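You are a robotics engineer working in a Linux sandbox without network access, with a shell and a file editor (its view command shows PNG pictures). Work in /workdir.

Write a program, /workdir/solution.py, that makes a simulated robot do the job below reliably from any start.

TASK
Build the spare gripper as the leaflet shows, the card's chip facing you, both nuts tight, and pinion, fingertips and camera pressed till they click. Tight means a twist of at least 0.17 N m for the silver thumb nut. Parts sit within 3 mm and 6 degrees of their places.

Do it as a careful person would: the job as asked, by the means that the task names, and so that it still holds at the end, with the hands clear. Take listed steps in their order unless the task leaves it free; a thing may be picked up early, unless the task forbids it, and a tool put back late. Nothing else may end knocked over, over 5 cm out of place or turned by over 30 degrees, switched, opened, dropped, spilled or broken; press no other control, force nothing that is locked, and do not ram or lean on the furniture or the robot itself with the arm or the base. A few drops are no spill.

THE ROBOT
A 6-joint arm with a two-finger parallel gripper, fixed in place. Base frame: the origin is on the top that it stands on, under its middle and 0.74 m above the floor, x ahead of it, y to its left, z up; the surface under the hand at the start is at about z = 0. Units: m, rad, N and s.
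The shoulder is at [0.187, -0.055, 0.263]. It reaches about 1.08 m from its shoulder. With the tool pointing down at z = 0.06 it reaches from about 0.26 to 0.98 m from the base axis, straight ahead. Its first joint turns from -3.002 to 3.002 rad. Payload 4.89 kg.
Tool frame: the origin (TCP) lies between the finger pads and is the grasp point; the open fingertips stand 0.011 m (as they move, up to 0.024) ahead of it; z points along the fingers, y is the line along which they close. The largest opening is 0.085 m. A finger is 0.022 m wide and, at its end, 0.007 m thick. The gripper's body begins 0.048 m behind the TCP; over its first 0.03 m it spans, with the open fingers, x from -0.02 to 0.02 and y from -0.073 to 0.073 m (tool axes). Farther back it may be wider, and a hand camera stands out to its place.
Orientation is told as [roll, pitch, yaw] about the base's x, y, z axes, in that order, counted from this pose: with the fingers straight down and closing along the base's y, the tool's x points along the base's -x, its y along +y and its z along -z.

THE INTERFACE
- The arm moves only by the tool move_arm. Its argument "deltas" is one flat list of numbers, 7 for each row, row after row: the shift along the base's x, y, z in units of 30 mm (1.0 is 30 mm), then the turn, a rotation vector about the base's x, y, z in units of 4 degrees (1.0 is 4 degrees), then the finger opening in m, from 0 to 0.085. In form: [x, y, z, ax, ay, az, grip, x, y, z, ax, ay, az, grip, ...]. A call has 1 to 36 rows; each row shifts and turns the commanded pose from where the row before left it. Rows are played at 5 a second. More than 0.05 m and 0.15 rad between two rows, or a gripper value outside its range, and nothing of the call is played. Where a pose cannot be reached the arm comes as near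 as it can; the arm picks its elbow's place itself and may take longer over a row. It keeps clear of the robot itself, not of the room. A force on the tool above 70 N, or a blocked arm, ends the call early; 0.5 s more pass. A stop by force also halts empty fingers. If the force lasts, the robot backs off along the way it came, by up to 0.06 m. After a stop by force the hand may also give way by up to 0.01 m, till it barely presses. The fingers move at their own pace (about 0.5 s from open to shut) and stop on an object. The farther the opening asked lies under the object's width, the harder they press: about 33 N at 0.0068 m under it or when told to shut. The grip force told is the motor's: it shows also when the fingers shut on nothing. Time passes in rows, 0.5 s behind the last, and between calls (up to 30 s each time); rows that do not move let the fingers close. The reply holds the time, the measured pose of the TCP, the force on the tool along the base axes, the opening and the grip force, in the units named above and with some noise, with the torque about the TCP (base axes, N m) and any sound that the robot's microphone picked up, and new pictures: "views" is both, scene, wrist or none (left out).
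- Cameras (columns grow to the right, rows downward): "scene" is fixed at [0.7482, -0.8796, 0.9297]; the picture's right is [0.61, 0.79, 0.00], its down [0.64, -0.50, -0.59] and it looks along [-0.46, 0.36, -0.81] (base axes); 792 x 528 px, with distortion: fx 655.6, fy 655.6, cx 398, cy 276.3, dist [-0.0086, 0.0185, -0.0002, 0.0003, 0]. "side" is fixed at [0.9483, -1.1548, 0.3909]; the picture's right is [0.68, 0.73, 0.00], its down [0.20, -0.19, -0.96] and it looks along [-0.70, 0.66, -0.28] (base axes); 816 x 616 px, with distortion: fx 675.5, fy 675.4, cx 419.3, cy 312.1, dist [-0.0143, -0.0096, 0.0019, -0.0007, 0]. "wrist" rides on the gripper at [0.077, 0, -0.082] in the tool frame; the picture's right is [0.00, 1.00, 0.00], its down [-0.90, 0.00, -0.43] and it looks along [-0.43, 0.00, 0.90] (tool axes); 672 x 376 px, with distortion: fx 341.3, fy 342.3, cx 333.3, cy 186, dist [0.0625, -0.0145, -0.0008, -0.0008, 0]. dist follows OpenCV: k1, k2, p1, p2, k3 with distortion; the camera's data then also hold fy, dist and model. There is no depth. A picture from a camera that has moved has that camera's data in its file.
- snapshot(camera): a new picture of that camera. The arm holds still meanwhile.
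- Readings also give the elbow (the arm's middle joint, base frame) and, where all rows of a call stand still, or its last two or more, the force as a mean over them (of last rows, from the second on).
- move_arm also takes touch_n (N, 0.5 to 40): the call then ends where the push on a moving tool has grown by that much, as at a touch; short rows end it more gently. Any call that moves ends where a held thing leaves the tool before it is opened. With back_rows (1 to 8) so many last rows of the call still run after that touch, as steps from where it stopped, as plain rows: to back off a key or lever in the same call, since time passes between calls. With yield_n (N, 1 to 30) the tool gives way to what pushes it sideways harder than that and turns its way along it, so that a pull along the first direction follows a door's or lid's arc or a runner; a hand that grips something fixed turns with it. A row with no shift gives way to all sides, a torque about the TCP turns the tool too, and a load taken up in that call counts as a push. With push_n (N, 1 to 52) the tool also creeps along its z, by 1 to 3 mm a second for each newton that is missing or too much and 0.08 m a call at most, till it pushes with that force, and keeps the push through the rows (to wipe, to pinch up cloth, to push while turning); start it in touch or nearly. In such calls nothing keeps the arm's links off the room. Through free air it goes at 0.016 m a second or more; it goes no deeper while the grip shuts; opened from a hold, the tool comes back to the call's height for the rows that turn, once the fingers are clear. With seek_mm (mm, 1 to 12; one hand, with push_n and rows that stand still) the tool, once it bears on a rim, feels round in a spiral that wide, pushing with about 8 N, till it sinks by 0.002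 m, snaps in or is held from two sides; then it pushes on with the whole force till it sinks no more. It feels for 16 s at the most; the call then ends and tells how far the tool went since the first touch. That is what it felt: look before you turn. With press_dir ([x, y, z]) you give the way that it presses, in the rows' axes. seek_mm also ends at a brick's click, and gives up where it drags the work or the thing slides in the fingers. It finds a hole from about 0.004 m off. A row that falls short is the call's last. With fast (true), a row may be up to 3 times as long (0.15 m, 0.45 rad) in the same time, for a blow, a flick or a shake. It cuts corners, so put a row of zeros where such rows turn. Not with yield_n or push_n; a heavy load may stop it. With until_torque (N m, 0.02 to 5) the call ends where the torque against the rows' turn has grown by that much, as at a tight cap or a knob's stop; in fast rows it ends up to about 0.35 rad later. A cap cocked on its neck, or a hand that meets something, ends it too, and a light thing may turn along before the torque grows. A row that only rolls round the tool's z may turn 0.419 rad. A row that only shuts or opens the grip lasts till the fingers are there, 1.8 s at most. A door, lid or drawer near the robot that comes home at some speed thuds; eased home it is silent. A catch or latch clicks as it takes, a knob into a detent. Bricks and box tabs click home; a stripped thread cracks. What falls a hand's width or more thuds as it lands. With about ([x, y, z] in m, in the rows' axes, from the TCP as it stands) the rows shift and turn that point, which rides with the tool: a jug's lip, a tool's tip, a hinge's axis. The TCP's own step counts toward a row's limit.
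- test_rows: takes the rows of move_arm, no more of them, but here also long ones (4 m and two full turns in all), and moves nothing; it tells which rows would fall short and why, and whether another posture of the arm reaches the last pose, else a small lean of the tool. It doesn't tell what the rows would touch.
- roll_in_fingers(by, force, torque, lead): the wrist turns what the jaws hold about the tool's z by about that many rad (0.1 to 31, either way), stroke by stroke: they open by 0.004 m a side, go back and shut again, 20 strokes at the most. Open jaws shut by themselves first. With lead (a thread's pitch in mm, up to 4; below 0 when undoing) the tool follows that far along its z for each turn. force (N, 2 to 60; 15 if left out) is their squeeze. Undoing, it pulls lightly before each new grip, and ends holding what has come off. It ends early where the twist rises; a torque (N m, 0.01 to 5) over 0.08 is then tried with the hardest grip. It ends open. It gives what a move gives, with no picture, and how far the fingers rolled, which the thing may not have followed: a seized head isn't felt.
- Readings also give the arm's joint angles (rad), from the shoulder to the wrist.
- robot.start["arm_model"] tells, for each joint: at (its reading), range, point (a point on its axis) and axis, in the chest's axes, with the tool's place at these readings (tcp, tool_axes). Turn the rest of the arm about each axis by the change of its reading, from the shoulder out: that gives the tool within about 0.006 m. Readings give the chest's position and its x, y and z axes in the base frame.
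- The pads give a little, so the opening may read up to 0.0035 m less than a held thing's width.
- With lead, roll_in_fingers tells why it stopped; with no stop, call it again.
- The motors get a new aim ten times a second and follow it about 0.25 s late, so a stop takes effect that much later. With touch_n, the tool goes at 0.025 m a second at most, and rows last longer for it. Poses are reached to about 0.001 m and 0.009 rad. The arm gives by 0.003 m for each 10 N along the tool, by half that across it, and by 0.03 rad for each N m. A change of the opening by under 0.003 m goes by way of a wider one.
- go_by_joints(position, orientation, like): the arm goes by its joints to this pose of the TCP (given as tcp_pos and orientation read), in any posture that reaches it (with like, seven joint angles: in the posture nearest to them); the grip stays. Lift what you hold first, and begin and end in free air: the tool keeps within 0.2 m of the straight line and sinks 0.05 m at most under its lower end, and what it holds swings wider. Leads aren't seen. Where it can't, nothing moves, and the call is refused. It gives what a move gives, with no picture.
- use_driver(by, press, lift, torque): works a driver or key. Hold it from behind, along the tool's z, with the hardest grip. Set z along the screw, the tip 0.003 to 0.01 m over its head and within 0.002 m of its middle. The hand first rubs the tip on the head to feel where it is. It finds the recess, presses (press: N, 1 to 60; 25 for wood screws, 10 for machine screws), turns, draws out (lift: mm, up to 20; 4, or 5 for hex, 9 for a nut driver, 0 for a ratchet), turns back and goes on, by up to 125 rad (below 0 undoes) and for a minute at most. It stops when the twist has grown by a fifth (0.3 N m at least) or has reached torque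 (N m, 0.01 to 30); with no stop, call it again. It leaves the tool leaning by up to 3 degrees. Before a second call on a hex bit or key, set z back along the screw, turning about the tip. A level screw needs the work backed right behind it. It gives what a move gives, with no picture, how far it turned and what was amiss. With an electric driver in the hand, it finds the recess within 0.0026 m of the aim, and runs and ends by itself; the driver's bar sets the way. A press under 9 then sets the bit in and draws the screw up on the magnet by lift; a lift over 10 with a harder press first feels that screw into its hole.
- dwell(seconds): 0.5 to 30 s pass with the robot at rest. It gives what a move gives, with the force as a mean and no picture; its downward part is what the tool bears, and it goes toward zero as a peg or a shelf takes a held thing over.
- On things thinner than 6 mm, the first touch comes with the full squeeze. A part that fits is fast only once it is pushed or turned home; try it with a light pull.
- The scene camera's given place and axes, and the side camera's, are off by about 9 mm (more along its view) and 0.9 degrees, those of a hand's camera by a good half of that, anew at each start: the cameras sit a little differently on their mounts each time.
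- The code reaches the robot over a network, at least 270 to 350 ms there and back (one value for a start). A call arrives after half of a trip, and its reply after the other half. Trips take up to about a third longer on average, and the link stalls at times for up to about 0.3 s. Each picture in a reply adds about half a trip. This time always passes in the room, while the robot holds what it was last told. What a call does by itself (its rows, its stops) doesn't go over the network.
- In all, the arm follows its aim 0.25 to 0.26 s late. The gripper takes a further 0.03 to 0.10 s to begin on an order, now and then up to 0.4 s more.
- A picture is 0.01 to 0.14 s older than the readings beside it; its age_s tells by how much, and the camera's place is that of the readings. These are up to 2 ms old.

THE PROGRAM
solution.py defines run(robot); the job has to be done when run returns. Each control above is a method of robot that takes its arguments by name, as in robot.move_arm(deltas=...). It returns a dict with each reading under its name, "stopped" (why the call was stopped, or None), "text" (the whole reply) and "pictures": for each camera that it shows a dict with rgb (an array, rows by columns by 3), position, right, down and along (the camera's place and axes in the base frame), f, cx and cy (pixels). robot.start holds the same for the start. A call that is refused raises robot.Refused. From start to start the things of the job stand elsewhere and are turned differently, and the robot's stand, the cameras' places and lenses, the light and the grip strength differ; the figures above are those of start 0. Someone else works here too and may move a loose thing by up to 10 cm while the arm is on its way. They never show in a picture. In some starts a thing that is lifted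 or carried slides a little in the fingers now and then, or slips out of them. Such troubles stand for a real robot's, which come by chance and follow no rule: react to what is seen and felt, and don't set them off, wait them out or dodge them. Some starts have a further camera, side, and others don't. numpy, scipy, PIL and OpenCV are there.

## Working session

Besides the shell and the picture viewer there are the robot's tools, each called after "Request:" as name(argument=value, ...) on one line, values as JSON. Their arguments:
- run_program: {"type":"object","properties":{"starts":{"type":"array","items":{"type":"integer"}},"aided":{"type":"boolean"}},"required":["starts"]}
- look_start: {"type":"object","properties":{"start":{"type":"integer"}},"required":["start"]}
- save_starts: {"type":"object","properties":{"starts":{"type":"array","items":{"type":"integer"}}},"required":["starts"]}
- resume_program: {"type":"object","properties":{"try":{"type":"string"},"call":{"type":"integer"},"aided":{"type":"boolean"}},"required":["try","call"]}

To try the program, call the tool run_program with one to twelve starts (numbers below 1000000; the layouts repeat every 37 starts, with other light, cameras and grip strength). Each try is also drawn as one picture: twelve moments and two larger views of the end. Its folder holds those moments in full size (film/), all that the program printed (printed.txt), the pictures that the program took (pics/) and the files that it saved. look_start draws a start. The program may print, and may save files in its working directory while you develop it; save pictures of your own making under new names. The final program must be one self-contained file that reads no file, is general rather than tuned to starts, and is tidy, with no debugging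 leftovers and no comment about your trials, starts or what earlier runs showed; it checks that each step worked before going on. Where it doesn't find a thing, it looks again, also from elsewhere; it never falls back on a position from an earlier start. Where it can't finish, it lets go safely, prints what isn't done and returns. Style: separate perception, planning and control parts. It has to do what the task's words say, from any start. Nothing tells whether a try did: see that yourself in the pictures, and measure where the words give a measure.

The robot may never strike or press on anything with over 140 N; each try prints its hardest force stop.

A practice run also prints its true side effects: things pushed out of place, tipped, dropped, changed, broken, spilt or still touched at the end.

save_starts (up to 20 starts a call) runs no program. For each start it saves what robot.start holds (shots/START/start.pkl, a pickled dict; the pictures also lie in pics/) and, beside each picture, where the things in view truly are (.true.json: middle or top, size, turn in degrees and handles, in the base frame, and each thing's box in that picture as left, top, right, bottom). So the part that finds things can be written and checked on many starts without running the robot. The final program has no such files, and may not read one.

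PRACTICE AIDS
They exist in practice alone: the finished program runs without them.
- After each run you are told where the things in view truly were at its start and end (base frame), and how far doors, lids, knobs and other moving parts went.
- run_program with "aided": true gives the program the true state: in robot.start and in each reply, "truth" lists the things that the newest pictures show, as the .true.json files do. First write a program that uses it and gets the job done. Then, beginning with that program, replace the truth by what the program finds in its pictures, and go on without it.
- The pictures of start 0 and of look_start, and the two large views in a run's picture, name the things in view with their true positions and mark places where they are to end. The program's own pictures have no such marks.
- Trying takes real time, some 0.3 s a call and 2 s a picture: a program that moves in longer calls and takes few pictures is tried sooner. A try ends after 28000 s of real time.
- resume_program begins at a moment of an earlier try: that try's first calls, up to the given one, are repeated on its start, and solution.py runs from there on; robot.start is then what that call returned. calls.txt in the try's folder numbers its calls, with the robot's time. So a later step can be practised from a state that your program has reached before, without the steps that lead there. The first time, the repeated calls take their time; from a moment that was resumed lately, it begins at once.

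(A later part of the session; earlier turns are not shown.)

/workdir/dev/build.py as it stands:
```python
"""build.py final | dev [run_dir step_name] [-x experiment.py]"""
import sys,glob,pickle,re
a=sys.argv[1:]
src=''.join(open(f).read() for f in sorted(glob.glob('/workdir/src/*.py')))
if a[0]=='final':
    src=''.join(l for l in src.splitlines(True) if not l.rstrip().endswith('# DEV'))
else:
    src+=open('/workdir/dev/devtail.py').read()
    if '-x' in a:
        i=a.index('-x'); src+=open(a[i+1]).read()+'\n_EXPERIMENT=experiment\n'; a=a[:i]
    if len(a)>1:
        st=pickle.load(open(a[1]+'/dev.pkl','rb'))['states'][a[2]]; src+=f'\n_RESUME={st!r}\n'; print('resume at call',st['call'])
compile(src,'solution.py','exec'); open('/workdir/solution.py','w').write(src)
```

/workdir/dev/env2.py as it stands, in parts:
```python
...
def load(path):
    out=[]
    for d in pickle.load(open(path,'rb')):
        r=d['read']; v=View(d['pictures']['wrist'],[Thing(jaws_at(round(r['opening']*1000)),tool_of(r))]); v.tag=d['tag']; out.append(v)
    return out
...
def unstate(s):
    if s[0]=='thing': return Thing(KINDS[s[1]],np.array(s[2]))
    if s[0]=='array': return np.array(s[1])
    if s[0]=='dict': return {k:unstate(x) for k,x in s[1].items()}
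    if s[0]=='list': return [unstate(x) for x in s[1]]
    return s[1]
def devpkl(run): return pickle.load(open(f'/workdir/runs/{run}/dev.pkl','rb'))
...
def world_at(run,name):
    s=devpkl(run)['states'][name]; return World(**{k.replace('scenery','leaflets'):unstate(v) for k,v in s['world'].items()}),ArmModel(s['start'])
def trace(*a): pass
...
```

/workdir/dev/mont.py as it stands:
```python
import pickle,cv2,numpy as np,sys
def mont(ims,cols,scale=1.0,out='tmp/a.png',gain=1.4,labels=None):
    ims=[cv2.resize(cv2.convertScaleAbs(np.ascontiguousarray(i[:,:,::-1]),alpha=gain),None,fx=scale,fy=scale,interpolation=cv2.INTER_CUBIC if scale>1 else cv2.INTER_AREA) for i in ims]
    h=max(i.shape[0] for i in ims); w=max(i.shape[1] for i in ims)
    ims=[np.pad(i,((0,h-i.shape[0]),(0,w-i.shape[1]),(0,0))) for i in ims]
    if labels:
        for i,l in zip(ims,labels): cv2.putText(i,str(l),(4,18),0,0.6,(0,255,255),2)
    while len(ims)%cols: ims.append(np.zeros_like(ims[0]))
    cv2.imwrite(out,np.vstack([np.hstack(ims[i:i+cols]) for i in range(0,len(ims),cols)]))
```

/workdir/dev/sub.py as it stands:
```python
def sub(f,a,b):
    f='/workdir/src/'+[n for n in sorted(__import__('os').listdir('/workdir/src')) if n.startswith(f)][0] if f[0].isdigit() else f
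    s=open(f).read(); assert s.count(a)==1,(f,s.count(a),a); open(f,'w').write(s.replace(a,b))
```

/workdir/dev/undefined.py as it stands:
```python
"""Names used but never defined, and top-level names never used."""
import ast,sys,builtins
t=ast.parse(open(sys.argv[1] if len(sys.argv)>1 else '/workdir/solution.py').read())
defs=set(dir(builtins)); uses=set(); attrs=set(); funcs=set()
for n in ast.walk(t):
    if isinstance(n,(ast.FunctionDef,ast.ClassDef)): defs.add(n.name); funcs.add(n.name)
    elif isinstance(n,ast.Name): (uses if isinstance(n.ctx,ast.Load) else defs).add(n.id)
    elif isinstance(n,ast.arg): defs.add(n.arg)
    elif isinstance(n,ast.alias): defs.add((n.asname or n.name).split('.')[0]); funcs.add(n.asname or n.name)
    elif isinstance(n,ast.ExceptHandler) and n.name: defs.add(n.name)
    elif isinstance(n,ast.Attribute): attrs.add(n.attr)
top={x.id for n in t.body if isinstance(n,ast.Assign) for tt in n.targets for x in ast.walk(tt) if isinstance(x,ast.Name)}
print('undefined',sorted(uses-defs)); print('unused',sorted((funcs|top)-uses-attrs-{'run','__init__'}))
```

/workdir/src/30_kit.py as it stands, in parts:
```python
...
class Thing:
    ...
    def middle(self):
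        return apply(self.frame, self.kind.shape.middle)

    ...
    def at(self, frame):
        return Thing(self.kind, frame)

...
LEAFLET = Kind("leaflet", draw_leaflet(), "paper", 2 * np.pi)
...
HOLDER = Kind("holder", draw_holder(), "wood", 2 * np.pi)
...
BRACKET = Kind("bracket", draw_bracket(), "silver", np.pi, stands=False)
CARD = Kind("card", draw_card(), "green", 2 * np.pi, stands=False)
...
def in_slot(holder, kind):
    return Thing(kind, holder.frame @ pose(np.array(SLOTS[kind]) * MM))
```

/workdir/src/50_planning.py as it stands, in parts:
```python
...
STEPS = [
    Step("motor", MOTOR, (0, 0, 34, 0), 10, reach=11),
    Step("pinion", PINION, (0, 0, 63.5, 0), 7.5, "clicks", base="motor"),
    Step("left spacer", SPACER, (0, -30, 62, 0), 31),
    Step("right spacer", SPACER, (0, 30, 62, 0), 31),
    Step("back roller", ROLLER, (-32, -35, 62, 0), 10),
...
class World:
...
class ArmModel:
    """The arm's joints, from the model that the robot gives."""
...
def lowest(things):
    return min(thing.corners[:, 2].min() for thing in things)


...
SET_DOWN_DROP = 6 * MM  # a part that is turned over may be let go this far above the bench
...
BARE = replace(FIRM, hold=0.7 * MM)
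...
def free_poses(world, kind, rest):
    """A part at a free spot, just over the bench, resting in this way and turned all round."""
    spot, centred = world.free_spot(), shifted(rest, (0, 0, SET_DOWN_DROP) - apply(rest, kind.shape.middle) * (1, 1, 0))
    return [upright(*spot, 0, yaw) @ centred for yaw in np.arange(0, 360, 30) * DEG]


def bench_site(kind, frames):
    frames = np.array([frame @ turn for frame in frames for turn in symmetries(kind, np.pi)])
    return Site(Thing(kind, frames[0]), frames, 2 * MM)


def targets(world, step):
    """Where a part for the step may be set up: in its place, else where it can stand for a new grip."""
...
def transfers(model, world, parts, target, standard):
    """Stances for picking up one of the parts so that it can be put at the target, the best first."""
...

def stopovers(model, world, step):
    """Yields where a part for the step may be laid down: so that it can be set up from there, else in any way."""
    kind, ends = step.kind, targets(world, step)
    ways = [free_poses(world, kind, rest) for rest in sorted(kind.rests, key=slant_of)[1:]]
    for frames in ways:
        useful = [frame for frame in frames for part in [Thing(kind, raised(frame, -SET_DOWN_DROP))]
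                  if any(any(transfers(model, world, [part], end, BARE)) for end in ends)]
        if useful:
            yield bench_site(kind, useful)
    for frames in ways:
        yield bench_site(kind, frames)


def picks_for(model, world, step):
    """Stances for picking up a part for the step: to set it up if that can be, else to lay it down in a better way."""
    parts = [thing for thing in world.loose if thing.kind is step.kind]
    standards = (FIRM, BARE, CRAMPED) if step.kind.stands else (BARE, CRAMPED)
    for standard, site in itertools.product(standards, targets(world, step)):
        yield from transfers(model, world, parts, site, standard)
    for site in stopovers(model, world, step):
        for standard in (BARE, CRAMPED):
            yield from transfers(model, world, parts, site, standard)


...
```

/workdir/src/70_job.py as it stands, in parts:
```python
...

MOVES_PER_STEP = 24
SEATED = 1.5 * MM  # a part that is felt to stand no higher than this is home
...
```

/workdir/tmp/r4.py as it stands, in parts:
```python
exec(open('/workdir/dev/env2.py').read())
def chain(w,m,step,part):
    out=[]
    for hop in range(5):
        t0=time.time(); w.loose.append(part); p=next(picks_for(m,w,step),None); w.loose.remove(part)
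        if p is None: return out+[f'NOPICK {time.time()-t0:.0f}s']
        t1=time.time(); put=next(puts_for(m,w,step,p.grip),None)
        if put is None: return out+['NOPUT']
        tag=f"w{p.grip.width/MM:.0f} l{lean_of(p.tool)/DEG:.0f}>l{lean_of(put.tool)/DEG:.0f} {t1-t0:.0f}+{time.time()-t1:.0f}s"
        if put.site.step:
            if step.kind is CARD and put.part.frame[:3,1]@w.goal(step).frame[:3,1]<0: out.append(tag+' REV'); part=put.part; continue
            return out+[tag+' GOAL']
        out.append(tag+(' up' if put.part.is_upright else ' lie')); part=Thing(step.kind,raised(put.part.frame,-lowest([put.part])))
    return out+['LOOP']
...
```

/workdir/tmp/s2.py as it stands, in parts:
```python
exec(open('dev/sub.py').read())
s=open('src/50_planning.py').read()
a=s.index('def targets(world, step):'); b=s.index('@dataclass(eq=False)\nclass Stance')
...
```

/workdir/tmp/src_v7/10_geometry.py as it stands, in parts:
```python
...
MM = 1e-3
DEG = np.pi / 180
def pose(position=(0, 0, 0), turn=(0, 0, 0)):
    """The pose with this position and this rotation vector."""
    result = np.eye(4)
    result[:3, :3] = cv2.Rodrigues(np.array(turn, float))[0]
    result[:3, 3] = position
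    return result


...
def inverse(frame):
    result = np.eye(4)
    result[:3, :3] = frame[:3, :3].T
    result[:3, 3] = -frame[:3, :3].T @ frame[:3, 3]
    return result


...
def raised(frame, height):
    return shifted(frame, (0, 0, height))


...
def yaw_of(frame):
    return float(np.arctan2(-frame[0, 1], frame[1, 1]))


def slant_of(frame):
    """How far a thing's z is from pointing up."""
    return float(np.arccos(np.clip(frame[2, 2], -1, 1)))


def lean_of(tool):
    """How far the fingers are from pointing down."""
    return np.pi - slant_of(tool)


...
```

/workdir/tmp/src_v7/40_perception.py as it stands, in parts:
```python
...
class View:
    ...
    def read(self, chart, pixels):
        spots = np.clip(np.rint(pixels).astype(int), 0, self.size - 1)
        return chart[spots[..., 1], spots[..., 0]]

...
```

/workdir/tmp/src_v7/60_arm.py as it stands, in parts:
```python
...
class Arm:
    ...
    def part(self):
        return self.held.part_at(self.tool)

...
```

```bash
cd /workdir && cat > tmp/s3.py <<'E'
exec(open('dev/sub.py').read())
s=open('src/50_planning.py').read()
a=s.index('def stopovers('); b=s.index('def picks_for(')
s=s[:a]+'''def stopovers(model, world, step):
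    """Yields where a part for the step may be laid down: so that it can be set up from there, else in any way."""
    kind = step.kind
    ways = [free_poses(world, kind, rest) for rest in sorted(kind.rests, key=slant_of)[1:]]

    def leading_to(ends):
        for frames in ways:
            useful = [frame for frame in frames for part in [Thing(kind, raised(frame, -SET_DOWN_DROP))]
                      if any(any(transfers(model, world, [part], end, BARE)) for end in ends)]
            if useful:
                yield bench_site(kind, useful)

    yield from leading_to(targets(world, step))
    if kind is CARD:  # let go while it leans on its edge, it tips over onto its chip
        leaning = bench_site(kind, free_poses(world, kind, pose(turn=(20 * DEG, 0, 0))))
        yield leaning
        yield from leading_to([leaning])
    for frames in ways:
        yield bench_site(kind, frames)


'''+s[b:]
open('src/50_planning.py','w').write(s)
E
python3 tmp/s3.py
python3 - <<'E'
s=open('/workdir/tmp/r4.py').read()
s=s.replace("        out.append(tag+(' up'","        if step.kind is CARD and slant_of(put.part.frame)<0.6:\n            f=put.part.frame@pose(turn=(70*DEG,0,0)); part=Thing(CARD,f); part=part.at(raised(f,-lowest([part]))); out.append(tag+' TOPPLE'); continue\n        out.append(tag+(' up'")
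open('/workdir/tmp/r4.py','w').write(s)
E
export OMP_NUM_THREADS=1 OPENBLAS_NUM_THREADS=1; (timeout 570 python3 tmp/r4.py 028_start40 card "left rack"  > tmp/r4a.log 2>&1 &) ; timeout 570 python3 tmp/r4.py 028_start42 card motor pinion cover "left nut" "left spacer" > tmp/r4b.log 2>&1; cat tmp/r4a.log tmp/r4b.log
```

```text
card 1 0.3 ['w36 l0>l0 15+14s lie', 'w36 l60>l50 14+11s TOPPLE', 'w36 l60>l30 1+0s REV', 'w36 l0>l0 1+0s GOAL']
card 1 2.0 ['w36 l0>l0 15+13s lie', 'w36 l60>l50 11+10s TOPPLE', 'w36 l60>l30 1+0s REV', 'w36 l0>l0 1+0s GOAL']
card 1 4.2 ['w36 l60>l50 12+10s TOPPLE', 'w36 l60>l30 1+0s REV', 'w36 l0>l0 1+0s GOAL']
card 2 0.3 ['w36 l60>l30 1+0s REV', 'w36 l0>l0 1+0s GOAL']
card 2 2.0 ['w36 l60>l30 1+0s REV', 'w36 l0>l0 1+0s GOAL']
card 2 4.2 ['w36 l0>l0 10+9s lie', 'w36 l60>l30 1+0s REV', 'w36 l0>l0 1+0s GOAL']
left rack 1 0.3 ['w12 l32>l60 1+0s GOAL']
left rack 1 2.0 ['w12 l32>l60 0+0s GOAL']
left rack 1 4.2 ['w12 l51>l40 0+0s GOAL']
left rack 2 0.3 ['w10 l40>l50 2+0s up', 'w12 l0>l0 0+0s GOAL']
left rack 2 2.0 ['w34 l50>l40 0+0s GOAL']
left rack 2 4.2 ['w34 l50>l40 0+0s GOAL']
left rack 3 0.3 ['w12 l60>l30 1+0s up', 'w12 l0>l0 0+0s GOAL']
left rack 3 2.0 ['w12 l60>l30 1+0s up', 'w12 l0>l0 0+0s GOAL']
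left rack 3 4.2 ['w12 l40>l50 1+0s up', 'w12 l0>l0 0+0s GOAL']
card 1 0.3 ['w36 l0>l0 16+12s lie', 'w36 l60>l50 13+10s TOPPLE', 'w36 l0>l0 12+10s lie', 'w36 l60>l30 1+0s REV', 'w36 l0>l0 1+0s GOAL']
card 1 2.0 ['w36 l0>l0 12+11s lie', 'w36 l60>l50 11+9s TOPPLE', 'w36 l0>l0 10+10s lie', 'w36 l60>l30 1+0s REV', 'w36 l0>l0 1+0s GOAL']
card 1 4.2 ['w36 l60>l50 10+10s TOPPLE', 'w36 l0>l0 10+9s lie', 'w36 l60>l30 1+0s REV', 'w36 l0>l0 1+0s GOAL']
card 2 0.3 ['w36 l60>l30 1+0s REV', 'w36 l0>l0 1+0s GOAL']
card 2 2.0 ['w36 l60>l30 1+0s REV', 'w36 l0>l0 1+0s GOAL']
card 2 4.2 ['w36 l0>l0 9+9s lie', 'w36 l60>l30 1+0s REV', 'w36 l0>l0 1+0s GOAL']
motor 1 0.3 ['w25 l60>l30 2+0s GOAL']
motor 1 2.0 ['w25 l30>l60 1+0s up', 'w25 l0>l0 2+0s GOAL']
motor 1 4.2 ['w25 l60>l30 2+0s GOAL']
pinion 1 0.3 ['w24 l30>l60 1+0s GOAL']
pinion 1 2.0 ['w24 l50>l40 2+0s GOAL']
pinion 1 4.2 ['w24 l30>l60 1+0s GOAL']
left nut 1 0.3 ['w24 l60>l30 1+1s GOAL']
left nut 1 2.0 ['w24 l30>l60 1+1s GOAL']
left nut 1 4.2 ['w24 l30>l60 1+0s GOAL']
left nut 2 0.3 ['w24 l30>l60 11+9s lie', 'w24 l30>l60 1+1s GOAL']
left nut 2 2.0 ['w24 l30>l60 11+9s lie', 'w24 l30>l60 1+0s GOAL']
left nut 2 4.2 ['w24 l30>l60 10+9s lie', 'w24 l30>l60 1+0s GOAL']
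left spacer 1 0.3 ['w14 l50>l40 1+0s up', 'w14 l0>l0 6+0s GOAL']
left spacer 1 2.0 ['w14 l50>l40 1+1s up', 'w14 l0>l0 6+0s GOAL']
left spacer 1 4.2 ['w14 l50>l40 1+1s up', 'w14 l0>l0 7+0s GOAL']
```

```bash
cd /workdir && sed -i 's/^MOVES_PER_STEP = 24/MOVES_PER_STEP = 32/' src/70_job.py && cat > tmp/r6.py <<'E'
exec(open('/workdir/dev/env2.py').read())
runs=sorted(d.split('/')[-2] for d in glob.glob('/workdir/runs/0[23]*/dev.pkl'))
seen={}
for r in runs: seen[int(r.split('start')[1])%37]=r
print(sorted(seen))
rng=np.random.default_rng(0)
for lay,r in sorted(seen.items())[int(sys.argv[1])::2]:
    S=devpkl(r)['states']
    if 'motor' not in S: print(r,'no state'); continue
    s=S['motor']; m=ArmModel(s['start']); out=[]
    for name in ('bracket','card'):
        step=next(x for x in STEPS if x.name==name); res=''
        for trial in range(8):
            w=World(**{k.replace('scenery','leaflets'):unstate(v) for k,v in s['world'].items()}); w.leaflets=[t for t in w.leaflets if t.kind is LEAFLET]
            for x in STEPS[:STEPS.index(step)]:
                w.done.append(x.name); t=next((t for t in w.loose if t.kind is x.kind),None)
                if t: w.loose.remove(t)
            h=next(t for t in w.loose if t.kind is HOLDER); w.loose=[t for t in w.loose if t.kind is not step.kind]
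            p=in_slot(h,step.kind); tilt=rng.uniform(-1,1,2)*((9,3) if name=='card' else (6,6))*DEG
            w.loose.append(p.at(p.frame@pose(turn=(*tilt,0))))
            got=next(transfers(m,w,w.loose[-1:],targets(w,step)[0],BARE),None)
            res+=f'{lean_of(got.tool)/DEG:3.0f}' if got else '  -'
        out.append(res)
    print(r,h.middle[:2]/MM,out,flush=True)
E
export OMP_NUM_THREADS=1 OPENBLAS_NUM_THREADS=1; (timeout 570 python3 tmp/r6.py 0 > tmp/r4a.log 2>&1 &) ; timeout 570 python3 tmp/r6.py 1 > tmp/r4b.log 2>&1; sleep 20; cat tmp/r4a.log tmp/r4b.log
```

```text
[1, 2, 3, 4, 5, 6, 7, 8, 9, 10, 11, 12, 13, 14, 15, 16, 17, 18, 19, 21, 22, 24, 25, 27, 28, 29, 30, 31]
030_start75 [ 171.2 -282.6] [' 13  8 15  7  5  7  7  5', '  7  4  9  3  2  9  3  3']
029_start40 [ 188.8 -273.1] ['  9 12  5  5 12 12  5  9', '  8  5  7  4  2  6  2  7']
030_start79 [ 163.  -246.7] [' 28 37 19 32 30 20 32 25', '  5 11  9  5  3  8 11  9']
027_start44 [ 177.3 -237.5] [' 26 25 20 24 17 30 25 13', ' 14 15 18 16  7 18  6 17']
028_start46 [ 187.4 -354.3] ['  5  1  4  3  4  6  1  6', '  3  8  2  9  8  4  8  7']
028_start48 [ 150.3 -275.6] [' 11 14 13 16 11 14 14  8', '  4  8  7  7  4  3  1  6']
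030_start87 [ 164.6 -360.8] ['  5  6  7  6  4  4  2  8', '  1  6  8  7  7  8  8  8']
024_start15 [ 183.8 -234.7] [' 44 30 32 33 50  -  - 60', '  5  5  6  4  3  2  9  1']
027_start54 [ 167.3 -230.9] [' 25 33 24 24 28 21 20 33', ' 14 16  6  9 10  7  7  6']
022_start19 [ 200.4 -219.5] [' 12 19 20 19 26 16 10 25', ' 11 11  9  4  5  3  4  5']
024_start22 [ 176.7 -248.2] ['  - 25 52  -  - 26 60  -', '  5  5  9  4  3  5  4  8']
026_start25 [ 139.2 -317.9] ['  8  5  6  4  4  3  8  4', '  9  1  5  3  8  1  8  8']
[1, 2, 3, 4, 5, 6, 7, 8, 9, 10, 11, 12, 13, 14, 15, 16, 17, 18, 19, 21, 22, 24, 25, 27, 28, 29, 30, 31]
030_start76 [ 198.9 -309. ] ['  3  8  6  3  5  7  7  5', '  7  4  9  3  2  9  3  3']
027_start41 [ 178.2 -283. ] ['  9  2  5  5 12 12  5  9', '  8  5  7  4  2  6  2  7']
028_start43 [ 163.3 -371.9] ['  3  6  5  5  6  1  6  5', '  5  2  2  5  7  8  9  9']
030_start82 [ 182.2 -257.6] [' 26 15 10 24 17 20 15  6', '  5  5  8  7  3  8  5  7']
030_start84 [ 162.  -295.9] ['  5  9 10 11  9  6  9  6', '  3  8  2  9  8  4  8  7']
021_start12 [ 191.1 -328.4] ['  2  6  7  5  5  6  7  6', ' 23 18 17 24 14 18 21 24']
027_start51 [ 183.8 -225.4] [' 21 26 24 26 18 13 21 16', ' 10  4 12  3  7  8  8  3']
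024_start16 [ 180.6 -217.4] [' 24 20 22 23 30 25 27 30', ' 15  5  6 13 12  8  9 10']
024_start18 [ 164.9 -244. ] [' 15 53 24 24  - 61  - 53', ' 14  6  6  9 10  7  7 16']
026_start21 [ 135.8 -362.2] ['  5  5  1  1  7  4  5  6', '  2  2  9  6  5  3  4  6']
024_start24 [ 138.8 -287.9] [' 10  7 12  9 12  6  6 16', '  5  5  9  4  3  5  4  8']
026_start27 [ 171.8 -348.1] ['  3  5  5  4  4  3  8  4', '  9  1  5  3  8  1  8  8']
027_start66 [ 187.9 -279.6] ['  7 10  9  8  6  5  6 11', '  6  4  4  5  6  8  9  9']
026_start31 [ 150.2 -373.2] ['  6  2  3  5  1  4  5  2', '  4  4  1  5  4  9  2  0']
```

```bash
cd /workdir && cat > tmp/r7.py <<'E'
exec(open('/workdir/dev/env2.py').read())
import collections
runs=sorted(d.split('/')[-2] for d in glob.glob('/workdir/runs/0[23]*/dev.pkl'))
np.set_printoptions(precision=0)
rows=[]
for r in runs:
    S=devpkl(r)['states']
    if 'motor' not in S: continue
    L=[unstate(t) for t in S['motor']['world']['loose'][1]]
    b=[t for t in L if t.kind is BRACKET]; h=[t for t in L if t.kind is HOLDER]
    if b and h:
        rel=inverse(h[0].frame)@b[0].frame
        rows.append(f"{int(r.split('start')[1])%37:2d} {r[:3]} {b[0].middle[:2]/MM} y{yaw_of(h[0].frame)/DEG:.0f} t{Rotation.from_matrix(rel[:3,:3]).as_rotvec()/DEG}")
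rows.sort()
for i in range(0,len(rows),3): print(' | '.join(f'{x:48s}' for x in rows[i:i+3]))
E
export OMP_NUM_THREADS=1 OPENBLAS_NUM_THREADS=1; timeout 570 python3 tmp/r7.py; python3 - <<'E'
import json
for s in range(37):
    T=json.load(open(f'/workdir/shots/{s}/pics/000_scene.true.json'))['things']
    b=[t for t in T if t['name']=='camera bracket']
    if b and b[0]['centre'][1]>-0.26: print(s,[round(x*1000) for x in b[0]['centre']],b[0]['yaw'],end='; ')
E
```

```text
 1 030 [ 152. -248.] y119 t[ 1. -1.  1.]         |  2 030 [ 205. -269.] y81 t[2. 0. 1.]             |  3 020 [ 186. -233.] y94 t[ 0. -0.  0.]         
 3 028 [ 186. -233.] y94 t[ 1. -0.  0.]          |  3 029 [ 186. -233.] y94 t[ 1. -0.  0.]          |  4 027 [ 169. -244.] y103 t[ 1. -0.  1.]        
 5 020 [ 169. -207.] y87 t[9. 0. 0.]             |  5 028 [ 168. -207.] y87 t[ 8. -0.  0.]          |  5 030 [ 169. -206.] y87 t[ 9. -0.  0.]         
 6 020 [ 186. -338.] y57 t[ 0. -0.  1.]          |  6 028 [ 186. -338.] y57 t[ 1. -0.  1.]          |  7 021 [ 181. -198.] y84 t[ 1. -0. -0.]         
 7 022 [ 181. -198.] y84 t[ 1. -0. -0.]          |  7 027 [ 181. -198.] y84 t[ 1. -0. -0.]          |  8 028 [ 187. -218.] y81 t[ 2. -0.  1.]         
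 8 030 [ 188. -218.] y81 t[2. 0. 0.]             |  9 028 [ 193. -314.] y84 t[-1. -0.  0.]          | 10 027 [ 151. -257.] y103 t[ 1. -1. -0.]        
10 030 [ 152. -257.] y103 t[ 1. -0. -1.]         | 11 020 [ 156. -236.] y82 t[ 1.  0. -1.]          | 11 028 [ 156. -236.] y82 t[ 1.  0. -1.]         
12 021 [ 212. -293.] y67 t[4. 0. 1.]             | 13 030 [ 178. -323.] y71 t[ 1. -0. -0.]          | 14 021 [ 188. -187.] y82 t[1. 0. 0.]            
14 027 [ 188. -186.] y82 t[ 2. -0.  0.]          | 15 022 [ 171. -197.] y109 t[ 0. -1.  0.]         | 15 024 [ 172. -197.] y109 t[ 0. -1.  0.]        
16 022 [ 183. -178.] y87 t[ 1. -0.  0.]          | 16 024 [ 182. -178.] y87 t[1. 0. 0.]             | 17 021 [ 165. -191.] y92 t[ 1. -0. -0.]         
17 022 [ 165. -191.] y92 t[ 1. -0.  0.]          | 17 024 [ 165. -191.] y92 t[ 1. -0.  0.]          | 17 027 [ 166. -191.] y92 t[ 1. -0.  1.]         
18 021 [ 166. -204.] y95 t[ 8. -0. -0.]          | 18 024 [ 166. -204.] y95 t[ 8. -0. -0.]          | 19 022 [ 205. -180.] y83 t[ 0. -1.  0.]         
21 025 [ 145. -323.] y77 t[1. 0. 0.]             | 21 026 [ 145. -323.] y77 t[1. 0. 0.]             | 22 024 [ 170. -209.] y106 t[ 9. -0. -0.]        
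24 024 [ 135. -248.] y94 t[ 1. -0. -0.]          | 25 025 [ 133. -279.] y100 t[ 0.  0. -0.]         | 25 026 [ 132. -279.] y100 t[ 1.  0. -1.]        
27 025 [ 175. -308.] y85 t[ 2. -0. -0.]          | 27 026 [ 175. -308.] y85 t[ 1. -0. -0.]          | 28 025 [ 189. -226.] y72 t[ 0.  0. -0.]         
28 026 [ 189. -226.] y72 t[0. 0. 0.]             | 29 021 [ 185. -245.] y100 t[-2.  0.  1.]         | 29 022 [ 182. -239.] y101 t[ 0. -1. -0.]        
29 027 [ 181. -240.] y101 t[ 1. -1. -1.]         | 30 025 [ 195. -224.] y87 t[ 0. -0.  0.]          | 30 026 [ 195. -224.] y87 t[ 0. -0.  0.]         
31 025 [ 150. -333.] y90 t[ 1.  0. -0.]          | 31 026 [ 150. -333.] y90 t[1. 0. 0.]            
1 [152, -247, 45] 119.0; 3 [186, -233, 44] 94.0; 4 [170, -244, 45] 103.0; 5 [168, -207, 45] 87.0; 7 [181, -198, 45] 83.0; 8 [188, -218, 45] 81.0; 10 [152, -257, 45] 103.0; 11 [156, -237, 45] 81.0; 14 [188, -186, 45] 82.0; 15 [171, -197, 45] 109.0; 16 [183, -178, 45] 87.0; 17 [166, -191, 44] 92.0; 18 [165, -205, 45] 94.0; 19 [205, -180, 45] 83.0; 22 [170, -209, 45] 106.0; 23 [196, -237, 45] 89.0; 24 [135, -247, 45] 94.0; 26 [191, -243, 45] 76.0; 28 [188, -226, 45] 72.0; 29 [181, -240, 45] 101.0; 30 [195, -224, 45] 87.0; 33 [178, -227, 45] 78.0; 34 [197, -246, 45] 89.0; 35 [202, -205, 45] 80.0; 
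```

```bash
cd /workdir && cat > tmp/r8.py <<'E'
exec(open('/workdir/dev/env2.py').read())
rng=np.random.default_rng(0)
for r in sys.argv[1:]:
    S=devpkl(r)['states']; s=S['motor']; m=ArmModel(s['start']); name='bracket'
    step=next(x for x in STEPS if x.name==name); res=''
    for trial in range(12):
        w=World(**{k.replace('scenery','leaflets'):unstate(v) for k,v in s['world'].items()}); w.leaflets=[t for t in w.leaflets if t.kind is LEAFLET]
        for x in STEPS[:STEPS.index(step)]:
            w.done.append(x.name); t=next((t for t in w.loose if t.kind is x.kind),None)
            if t: w.loose.remove(t)
        p=next(t for t in w.loose if t.kind is BRACKET); w.loose.remove(p)
        w.loose.append(p.at(p.frame@pose(np.r_[rng.uniform(-1,1,2)*MM,0],rng.uniform(-1,1,3)*1.2*DEG)))
        got=next(transfers(m,w,w.loose[-1:],targets(w,step)[0],BARE),None)
        res+=f'{lean_of(got.tool)/DEG:3.0f}/{got.grip.width/MM:.0f}' if got else '  -   '
    print(r,res,flush=True)
E
export OMP_NUM_THREADS=1 OPENBLAS_NUM_THREADS=1; (timeout 570 python3 tmp/r8.py 030_start79 027_start44 027_start51 024_start15 024_start16 > tmp/r4a.log 2>&1 &) ; timeout 570 python3 tmp/r8.py 027_start54 024_start18 022_start19 024_start22 024_start24 > tmp/r4b.log 2>&1; sleep 10; cat tmp/r4a.log tmp/r4b.log; grep -h "bracket pick" runs/024*/trace.txt
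```

```text
030_start79  18/28 19/28 19/28 19/28 19/28 20/28 28/28 20/28 19/28 19/28 20/28 19/28
027_start44  20/28 22/28 21/28 23/28 21/28 22/28 20/28 22/28 22/28 22/28 22/28 20/28
027_start51  24/28 22/28 23/28 23/28 23/28 23/28 21/28 22/28 22/28 23/28 22/28 24/28
024_start15  39/28 41/28 40/28 41/28 40/28 59/28 39/28 50/28 39/28 39/28 40/28 41/28
024_start16  22/28 22/28 23/28 30/28 22/28 31/28 31/28 31/28 22/28 22/28 21/28 23/28
027_start54  30/28 31/28 32/28 31/28 31/28 32/28 30/28 32/28 31/28 31/28 32/28 31/28
024_start18  27/28 30/28 28/28 30/28 29/28 29/28 27/28 30/28 29/28 20/28 29/28 27/28
022_start19  21/28 20/28 21/28 21/28 21/28 21/17 19/28 19/28 20/28 21/28 20/28 20/17
024_start22  38/28 30/28 29/28 29/28 29/28 38/28 38/28 39/28 28/28 38/28 29/28 29/28
024_start24  11/17 12/17 10/17 10/17 11/17 11/17 10/17  9/17 11/17 10/17 11/17 10/17
  32 bracket pick [171.5 -196.6 44.3] w 27.50 yaw 18.59 lean 40.04 0.29 0.28
  32 bracket pick [182.2 -177.8 44.3] w 27.50 yaw -2.31 lean 21.45 0.80 0.47
  32 bracket pick [165.0 -191.3 44.3] w 27.50 yaw 1.89 lean 30.92 0.48 0.19
  32 bracket pick [166.1 -203.9 44.0] w 27.50 yaw 4.27 lean 28.43 0.62 0.34
  32 bracket pick [169.7 -208.8 44.1] w 27.50 yaw 15.52 lean 28.69 0.62 0.29
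  32 bracket pick [135.4 -247.9 44.3] w 17.00 yaw -85.89 lean 10.50 1.10 0.50
```

```bash
cd /workdir && cp -r src tmp/src_v8 && python3 dev/build.py dev && python3 dev/undefined.py
```

```text
undefined []
unused ['_SHOW', '__getattr__', '_b64']
```

Request:
run_program(starts=[52,55,59,57,60,63])

```text
start 52: the program ran to its end; ended at 1747 s after 504 calls; force stops 0; side effects: none; picture: runs/031_start52/film.png
truly, at the start (base frame, m): gear motor middle [0.384, -0.619, 0.019], turned 89.0 degrees; teal cover plate middle [0.319, -0.69, 0.004], turned 97.0 degrees; blue spacer middle [0.33, -0.859, 0.006], turned 52.0 degrees; steel roller middle [0.293, -0.867, 0.005], turned 53.0 degrees; red end stop middle [0.441, -0.185, 0.007], turned 71.0 degrees; toothed rack middle [0.237, -0.73, 0.016], turned 85.0 degrees; orange finger middle [0.265, -0.373, 0.037], turned 125.0 degrees; blue spacer middle [0.29, -0.779, 0.006], turned 113.0 degrees; steel roller middle [0.252, -0.865, 0.005], turned 83.0 degrees; red end stop middle [0.325, -0.09, 0.007], turned 108.0 degrees; toothed rack middle [0.167, -0.678, 0.016], turned 99.0 degrees; orange finger middle [0.259, -0.294, 0.037], turned 78.0 degrees; green circuit card middle [0.196, -0.268, 0.031], turned 109.0 degrees; camera bracket middle [0.171, -0.197, 0.045], turned 109.0 degrees; brass pinion middle [0.449, -0.635, 0.005], turned 79.0 degrees; rubber fingertip middle [0.45, -0.397, 0.012], turned 75.0 degrees
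truly, at the end (base frame, m): gear motor middle [0.27, -0.49, 0.053], turned 90.0 degrees; teal cover plate middle [0.27, -0.49, 0.078], turned 90.0 degrees; blue spacer middle [0.27, -0.46, 0.068], turned -9.0 degrees; steel roller middle [0.238, -0.525, 0.067], turned 54.0 degrees; red end stop middle [0.27, -0.577, 0.069], turned 26.0 degrees; toothed rack middle [0.276, -0.499, 0.078], turned 90.0 degrees; orange finger middle [0.271, -0.427, 0.114], turned -90.0 degrees; blue spacer middle [0.27, -0.52, 0.068], turned 109.0 degrees; steel roller middle [0.302, -0.455, 0.067], turned 124.0 degrees; red end stop middle [0.27, -0.403, 0.069], turned 93.0 degrees; toothed rack middle [0.264, -0.48, 0.078], turned -90.0 degrees; orange finger middle [0.27, -0.551, 0.114], turned 90.0 degrees; green circuit card middle [0.217, -0.49, 0.057], turned 90.0 degrees; camera bracket middle [0.326, -0.49, 0.07], turned 90.0 degrees; brass pinion middle [0.27, -0.49, 0.068], turned 78.0 degrees; rubber fingertip middle [0.27, -0.544, 0.149], turned 90.0 degrees
The gripper is built.

start 55: the program ran to its end; ended at 2336 s after 541 calls; force stops 0; side effects: none; picture: runs/031_start55/film.png
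truly, at the start (base frame, m): gear motor middle [0.459, -0.674, 0.019], turned 67.0 degrees; teal cover plate middle [0.337, -0.736, 0.004], turned 111.0 degrees; blue spacer middle [0.407, -0.686, 0.006], turned 116.0 degrees; steel roller middle [0.351, -0.848, 0.005], turned 85.0 degrees; red end stop middle [0.476, -0.286, 0.007], turned 122.0 degrees; toothed rack middle [0.244, -0.758, 0.016], turned 95.0 degrees; orange finger middle [0.275, -0.319, 0.037], turned 51.0 degrees; blue spacer middle [0.407, -0.817, 0.006], turned 54.0 degrees; steel roller middle [0.46, -0.887, 0.005], turned 122.0 degrees; red end stop middle [0.351, -0.161, 0.007], turned 119.0 degrees; toothed rack middle [0.158, -0.724, 0.016], turned 73.0 degrees; orange finger middle [0.274, -0.252, 0.037], turned 68.0 degrees; green circuit card middle [0.168, -0.279, 0.031], turned 94.0 degrees; camera bracket middle [0.165, -0.205, 0.045], turned 94.0 degrees; brass pinion middle [0.28, -0.614, 0.005], turned 63.0 degrees; rubber fingertip middle [0.414, -0.328, 0.012], turned 99.0 degrees
truly, at the end (base frame, m): gear motor middle [0.269, -0.489, 0.053], turned 53.0 degrees; teal cover plate middle [0.27, -0.489, 0.078], turned 90.0 degrees; blue spacer middle [0.27, -0.46, 0.068], turned 102.0 degrees; steel roller middle [0.237, -0.524, 0.067], turned 116.0 degrees; red end stop middle [0.27, -0.577, 0.069], turned 76.0 degrees; toothed rack middle [0.275, -0.499, 0.078], turned 90.0 degrees; orange finger middle [0.27, -0.428, 0.114], turned -90.0 degrees; blue spacer middle [0.269, -0.52, 0.068], turned 41.0 degrees; steel roller middle [0.301, -0.454, 0.067], turned 75.0 degrees; red end stop middle [0.27, -0.402, 0.069], turned 74.0 degrees; toothed rack middle [0.264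, -0.479, 0.078], turned -90.0 degrees; orange finger middle [0.269, -0.551, 0.114], turned 90.0 degrees; green circuit card middle [0.216, -0.49, 0.057], turned 90.0 degrees; camera bracket middle [0.326, -0.49, 0.07], turned 90.0 degrees; brass pinion middle [0.269, -0.489, 0.068], turned 71.0 degrees; rubber fingertip middle [0.27, -0.435, 0.149], turned 90.0 degrees
The gripper is built.

start 59: the program ran to its end; ended at 1811 s after 503 calls; force stops 0; side effects: none; picture: runs/031_start59/film.png
truly, at the start (base frame, m): gear motor middle [0.383, -0.519, 0.019], turned 109.0 degrees; teal cover plate middle [0.348, -0.679, 0.004], turned 83.0 degrees; blue spacer middle [0.324, -0.763, 0.006], turned 87.0 degrees; steel roller middle [0.448, -0.751, 0.005], turned 98.0 degrees; red end stop middle [0.396, -0.162, 0.007], turned 80.0 degrees; toothed rack middle [0.271, -0.753, 0.016], turned 84.0 degrees; orange finger middle [0.301, -0.314, 0.037], turned 87.0 degrees; blue spacer middle [0.429, -0.888, 0.006], turned 121.0 degrees; steel roller middle [0.377, -0.765, 0.005], turned 90.0 degrees; red end stop middle [0.358, -0.168, 0.007], turned 86.0 degrees; toothed rack middle [0.169, -0.788, 0.016], turned 92.0 degrees; orange finger middle [0.281, -0.24, 0.037], turned 68.0 degrees; green circuit card middle [0.187, -0.282, 0.031], turned 106.0 degrees; camera bracket middle [0.169, -0.209, 0.045], turned 106.0 degrees; brass pinion middle [0.425, -0.598, 0.005], turned 72.0 degrees; rubber fingertip middle [0.277, -0.359, 0.012], turned 92.0 degrees
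truly, at the end (base frame, m): gear motor middle [0.269, -0.489, 0.053], turned 79.0 degrees; teal cover plate middle [0.269, -0.49, 0.078], turned 90.0 degrees; blue spacer middle [0.269, -0.519, 0.068], turned -57.0 degrees; steel roller middle [0.301, -0.454, 0.067], turned 127.0 degrees; red end stop middle [0.269, -0.577, 0.069], turned 19.0 degrees; toothed rack middle [0.275, -0.499, 0.078], turned 90.0 degrees; orange finger middle [0.27, -0.551, 0.114], turned 90.0 degrees; blue spacer middle [0.27, -0.46, 0.068], turned 106.0 degrees; steel roller middle [0.237, -0.525, 0.067], turned 120.0 degrees; red end stop middle [0.269, -0.402, 0.069], turned 26.0 degrees; toothed rack middle [0.263, -0.479, 0.078], turned -90.0 degrees; orange finger middle [0.269, -0.428, 0.114], turned -90.0 degrees; green circuit card middle [0.217, -0.489, 0.057], turned 90.0 degrees; camera bracket middle [0.325, -0.489, 0.07], turned 90.0 degrees; brass pinion middle [0.269, -0.489, 0.068], turned 70.0 degrees; rubber fingertip middle [0.269, -0.435, 0.149], turned 90.0 degrees
The gripper is built.

start 57: the program ran to its end; ended at 2304 s after 559 calls; force stops 0; side effects: none; picture: runs/031_start57/film.png
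truly, at the start (base frame, m): gear motor middle [0.374, -0.6, 0.019], turned 54.0 degrees; teal cover plate middle [0.331, -0.685, 0.004], turned 94.0 degrees; blue spacer middle [0.356, -0.758, 0.006], turned 54.0 degrees; steel roller middle [0.246, -0.811, 0.005], turned 85.0 degrees; red end stop middle [0.423, -0.161, 0.007], turned 84.0 degrees; toothed rack middle [0.237, -0.732, 0.016], turned 111.0 degrees; orange finger middle [0.302, -0.362, 0.037], turned 106.0 degrees; blue spacer middle [0.426, -0.778, 0.006], turned 107.0 degrees; steel roller middle [0.476, -0.797, 0.005], turned 77.0 degrees; red end stop middle [0.387, -0.233, 0.007], turned 72.0 degrees; toothed rack middle [0.208, -0.721, 0.016], turned 113.0 degrees; orange finger middle [0.306, -0.197, 0.037], turned 110.0 degrees; green circuit card middle [0.196, -0.336, 0.031], turned 83.0 degrees; camera bracket middle [0.204, -0.261, 0.045], turned 83.0 degrees; brass pinion middle [0.472, -0.613, 0.005], turned 82.0 degrees; rubber fingertip middle [0.4, -0.379, 0.012], turned 53.0 degrees
truly, at the end (base frame, m): gear motor middle [0.27, -0.489, 0.053], turned 53.0 degrees; teal cover plate middle [0.27, -0.49, 0.078], turned 90.0 degrees; blue spacer middle [0.27, -0.46, 0.068], turned 40.0 degrees; steel roller middle [0.302, -0.455, 0.067], turned 161.0 degrees; red end stop middle [0.27, -0.577, 0.069], turned 39.0 degrees; toothed rack middle [0.276, -0.499, 0.078], turned 90.0 degrees; orange finger middle [0.27, -0.551, 0.114], turned 90.0 degrees; blue spacer middle [0.269, -0.52, 0.068], turned 92.0 degrees; steel roller middle [0.238, -0.525, 0.067], turned 108.0 degrees; red end stop middle [0.27, -0.403, 0.069], turned 43.0 degrees; toothed rack middle [0.264, -0.479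, 0.078], turned -90.0 degrees; orange finger middle [0.27, -0.427, 0.114], turned -90.0 degrees; green circuit card middle [0.217, -0.49, 0.057], turned 90.0 degrees; camera bracket middle [0.326, -0.49, 0.07], turned 90.0 degrees; brass pinion middle [0.27, -0.489, 0.068], turned 63.0 degrees; rubber fingertip middle [0.27, -0.544, 0.149], turned 90.0 degrees
The gripper is built.

start 60: the program ran to its end; ended at 1921 s after 531 calls; force stops 0; side effects: none; picture: runs/031_start60/film.png
truly, at the start (base frame, m): gear motor middle [0.449, -0.551, 0.019], turned 71.0 degrees; teal cover plate middle [0.348, -0.741, 0.004], turned 108.0 degrees; blue spacer middle [0.47, -0.719, 0.006], turned 89.0 degrees; steel roller middle [0.29, -0.835, 0.005], turned 96.0 degrees; red end stop middle [0.458, -0.212, 0.007], turned 118.0 degrees; toothed rack middle [0.234, -0.659, 0.016], turned 98.0 degrees; orange finger middle [0.26, -0.303, 0.037], turned 75.0 degrees; blue spacer middle [0.329, -0.828, 0.006], turned 69.0 degrees; steel roller middle [0.348, -0.864, 0.005], turned 54.0 degrees; red end stop middle [0.413, -0.098, 0.007], turned 71.0 degrees; toothed rack middle [0.168, -0.789, 0.016], turned 87.0 degrees; orange finger middle [0.277, -0.229, 0.037], turned 114.0 degrees; green circuit card middle [0.197, -0.312, 0.031], turned 89.0 degrees; camera bracket middle [0.196, -0.237, 0.045], turned 89.0 degrees; brass pinion middle [0.433, -0.696, 0.005], turned 74.0 degrees; rubber fingertip middle [0.439, -0.394, 0.012], turned 64.0 degrees
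truly, at the end (base frame, m): gear motor middle [0.27, -0.49, 0.053], turned 38.0 degrees; teal cover plate middle [0.27, -0.491, 0.078], turned 90.0 degrees; blue spacer middle [0.27, -0.52, 0.068], turned 74.0 degrees; steel roller middle [0.302, -0.455, 0.067], turned 141.0 degrees; red end stop middle [0.27, -0.577, 0.069], turned 73.0 degrees; toothed rack middle [0.264, -0.48, 0.078], turned -91.0 degrees; orange finger middle [0.271, -0.428, 0.114], turned -90.0 degrees; blue spacer middle [0.27, -0.46, 0.068], turned 24.0 degrees; steel roller middle [0.238, -0.525, 0.067], turned 88.0 degrees; red end stop middle [0.27, -0.403, 0.069], turned -5.0 degrees; toothed rack middle [0.276, -0.5, 0.078], turned 90.0 degrees; orange finger middle [0.271, -0.552, 0.114], turned 90.0 degrees; green circuit card middle [0.217, -0.49, 0.057], turned 90.0 degrees; camera bracket middle [0.326, -0.49, 0.07], turned 90.0 degrees; brass pinion middle [0.27, -0.49, 0.068], turned 64.0 degrees; rubber fingertip middle [0.271, -0.545, 0.149], turned 89.0 degrees
The gripper is built.

start 63: the program ran to its end; ended at 1669 s after 475 calls; force stops 0; side effects: none; picture: runs/031_start63/film.png
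truly, at the start (base frame, m): gear motor middle [0.383, -0.529, 0.019], turned 117.0 degrees; teal cover plate middle [0.35, -0.694, 0.004], turned 102.0 degrees; blue spacer middle [0.396, -0.771, 0.006], turned 91.0 degrees; steel roller middle [0.358, -0.823, 0.005], turned 122.0 degrees; red end stop middle [0.484, -0.319, 0.007], turned 94.0 degrees; toothed rack middle [0.236, -0.741, 0.016], turned 90.0 degrees; orange finger middle [0.284, -0.355, 0.037], turned 75.0 degrees; blue spacer middle [0.328, -0.903, 0.006], turned 108.0 degrees; steel roller middle [0.299, -0.858, 0.005], turned 87.0 degrees; red end stop middle [0.469, -0.159, 0.007], turned 59.0 degrees; toothed rack middle [0.155, -0.71, 0.016], turned 114.0 degrees; orange finger middle [0.25, -0.236, 0.037], turned 91.0 degrees; green circuit card middle [0.174, -0.316, 0.031], turned 76.0 degrees; camera bracket middle [0.191, -0.243, 0.045], turned 76.0 degrees; brass pinion middle [0.466, -0.635, 0.005], turned 64.0 degrees; rubber fingertip middle [0.329, -0.298, 0.012], turned 123.0 degrees
truly, at the end (base frame, m): gear motor middle [0.27, -0.49, 0.053], turned 117.0 degrees; teal cover plate middle [0.271, -0.49, 0.078], turned 90.0 degrees; blue spacer middle [0.27, -0.52, 0.068], turned 76.0 degrees; steel roller middle [0.238, -0.525, 0.067], turned 151.0 degrees; red end stop middle [0.27, -0.403, 0.069], turned 63.0 degrees; toothed rack middle [0.264, -0.481, 0.078], turned -90.0 degrees; orange finger middle [0.27, -0.429, 0.114], turned -90.0 degrees; blue spacer middle [0.271, -0.46, 0.068], turned 93.0 degrees; steel roller middle [0.302, -0.455, 0.067], turned 131.0 degrees; red end stop middle [0.27, -0.577, 0.069], turned 14.0 degrees; toothed rack middle [0.276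, -0.501, 0.078], turned 90.0 degrees; orange finger middle [0.271, -0.553, 0.114], turned 90.0 degrees; green circuit card middle [0.217, -0.49, 0.057], turned 90.0 degrees; camera bracket middle [0.326, -0.49, 0.07], turned 90.0 degrees; brass pinion middle [0.27, -0.49, 0.068], turned 55.0 degrees; rubber fingertip middle [0.27, -0.436, 0.149], turned -90.0 degrees
The gripper is built.
```

```bash
cd /workdir; for s in 52 55 59 57 60 63; do echo == $s; grep -E "DROP|LOST|SUSPECT|SLID|HINDER|seek|examine|ASKEW|REVIEW|BENCH|DRAG|PRESS|FAILED|by sight|leant|limit|real time|SECOND|pop|thud|crack|inspect" runs/031_start$s/trace.txt | cut -c1-260; done
```

```text
== 52
 238 LOST [319.1 -689.7 3.9]
 251   examine cover [320.6 -689.0 3.8] [0.00 0.00 1.00] 0.94 [[[320.6 -689.0 3.8] [-0.00 0.00 1.0] 0.94]]
 345   seek -0.48 [-0.33 1.0 5.7] False stopped in row 5: it sank and bears again, or is held from two sides; the commanded pose is now the measured one
 503 inspect [moto-1.00 pini-1.00 spac-1.00 spac-1.00 roll0.70 roll0.66 end 0.88 end 0.84 rack0.46 rack0.21 cove0.85 thum0.77 thum0.78 brac0.88 card0.66 fing0.82 fing0.80 fing0.73 fing0.70 came0.69]
 504 real time 1181.09 cpu 214.22 rss 458
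== 55
  89   seek -0.67 [-3.2 1.6 6.8] False stopped in row 5: it sank and bears again, or is held from two sides; the commanded pose is now the measured one
 167   seek -0.45 [-2.7 1.9 7.0] False stopped in row 5: it sank and bears again, or is held from two sides; the commanded pose is now the measured one
 301 LOST [403.7 -269.3 8.4]
 314   examine thumb nut [452.7 -228.3 8.4] [0.00 0.00 1.0] 0.76 [[[452.6 -228.5 8.4] [0.00 0.00 1.0] 0.76]]
 406   SUSPECT card True
 406   SLID [-0.97 -0.00 0.15] [-1.5 0.00 -0.00] 0.91
 416   seek -0.42 [-0.66 2.5 6.8] False stopped in row 5: it sank and bears again, or is held from two sides; the commanded pose is now the measured one
 540 inspect [moto-1.00 pini-1.00 spac-1.00 spac-1.00 roll0.71 roll0.57 end 0.80 end 0.82 rack0.45 rack0.24 cove0.81 thum0.78 thum0.79 brac0.85 card0.60 fing0.84 fing0.77 fing0.70 fing0.67 came0.65]
 541 real time 1583.12 cpu 217.73 rss 458
== 59
  80 LOST [323.9 -762.2 5.7]
  82 HINDERED stopped in row 1: the held thing left the tool; the commanded pose is now the measured one [321.4 -760.3 61.2]
  85   REVIEW rack [271.1 -752.4 15.3]
  93   examine rack [271.1 -752.4 15.3] [0.00 -0.00 1.00] 0.73 [[[249.0 -700.0 15.3] [0.00 0.00 1.0] 0.73]]
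 104   examine spacer [355.1 -778.3 5.7] [-0.00 0.00 1.0] 0.89 [[[355.0 -778.3 5.7] [-0.00 0.00 1.0] 0.89]]
 162   seek -0.02 [-2.7 2.7 6.6] False stopped in row 5: it sank and bears again, or is held from two sides; the commanded pose is now the measured one
 502 inspect [moto-1.00 pini-1.00 spac-1.00 spac-1.00 roll0.74 roll0.65 end 0.84 end 0.84 rack0.51 rack0.23 cove0.82 thum0.78 thum0.80 brac0.86 card0.62 fing0.81 fing0.77 fing0.70 fing0.66 came0.66]
 503 real time 1233.86 cpu 243.47 rss 465
== 57
 221   SUSPECT rack True
 221   SLID [2.3 0.00 -0.59] [-2.9 0.00 -0.00] 0.92
 428   seek -0.39 [0.94 -1.1 5.6] False stopped in row 5: it sank and bears again, or is held from two sides; the commanded pose is now the measured one
 522   SUSPECT fingertip False
 558 inspect [moto-1.00 pini-1.00 spac-1.00 spac-1.00 roll0.73 roll0.65 end 0.85 end 0.80 rack0.50 rack0.26 cove0.80 thum0.73 thum0.76 brac0.87 card0.60 fing0.81 fing0.78 fing0.69 fing0.69 came0.63]
 559 real time 1574.12 cpu 216.26 rss 460
== 60
  60 LOST [333.1 -570.6 85.0]
  70   examine pinion [356.5 -609.1 4.4] [0.00 -0.00 1.0] 0.58 [[[355.5 -608.1 4.5] [0.00 0.00 1.0] 0.58]]
 355 LOST [198.1 -310.6 30.7]
 381   seek -0.59 [-0.24 0.19 6.9] False None
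 466 LOST [304.9 -384.8 140.5]
 479   examine fingertip [319.6 -363.4 11.6] [0.00 -0.00 1.0] 0.56 [[[319.9 -362.9 11.6] [0.00 -0.00 1.0] 0.56]]
 530 inspect [moto-1.00 pini-1.00 spac-1.00 spac-1.00 roll0.65 roll0.54 end 0.81 end 0.79 rack0.35 rack0.18 cove0.78 thum0.68 thum0.70 brac0.74 card0.49 fing0.74 fing0.67 fing0.62 fing0.55 came0.59]
 531 real time 1261.57 cpu 247.34 rss 569
== 63
 350   seek -0.37 [0.01 1.3 4.7] False stopped in row 5: it sank and bears again, or is held from two sides; the commanded pose is now the measured one
 474 inspect [moto-1.00 pini-1.00 spac-1.00 spac-1.00 roll0.71 roll0.69 end 0.84 end 0.85 rack0.48 rack0.34 cove0.81 thum0.74 thum0.78 brac0.82 card0.65 fing0.79 fing0.76 fing0.68 fing0.65 came0.66]
 475 real time 1116.54 cpu 199.95 rss 455
```

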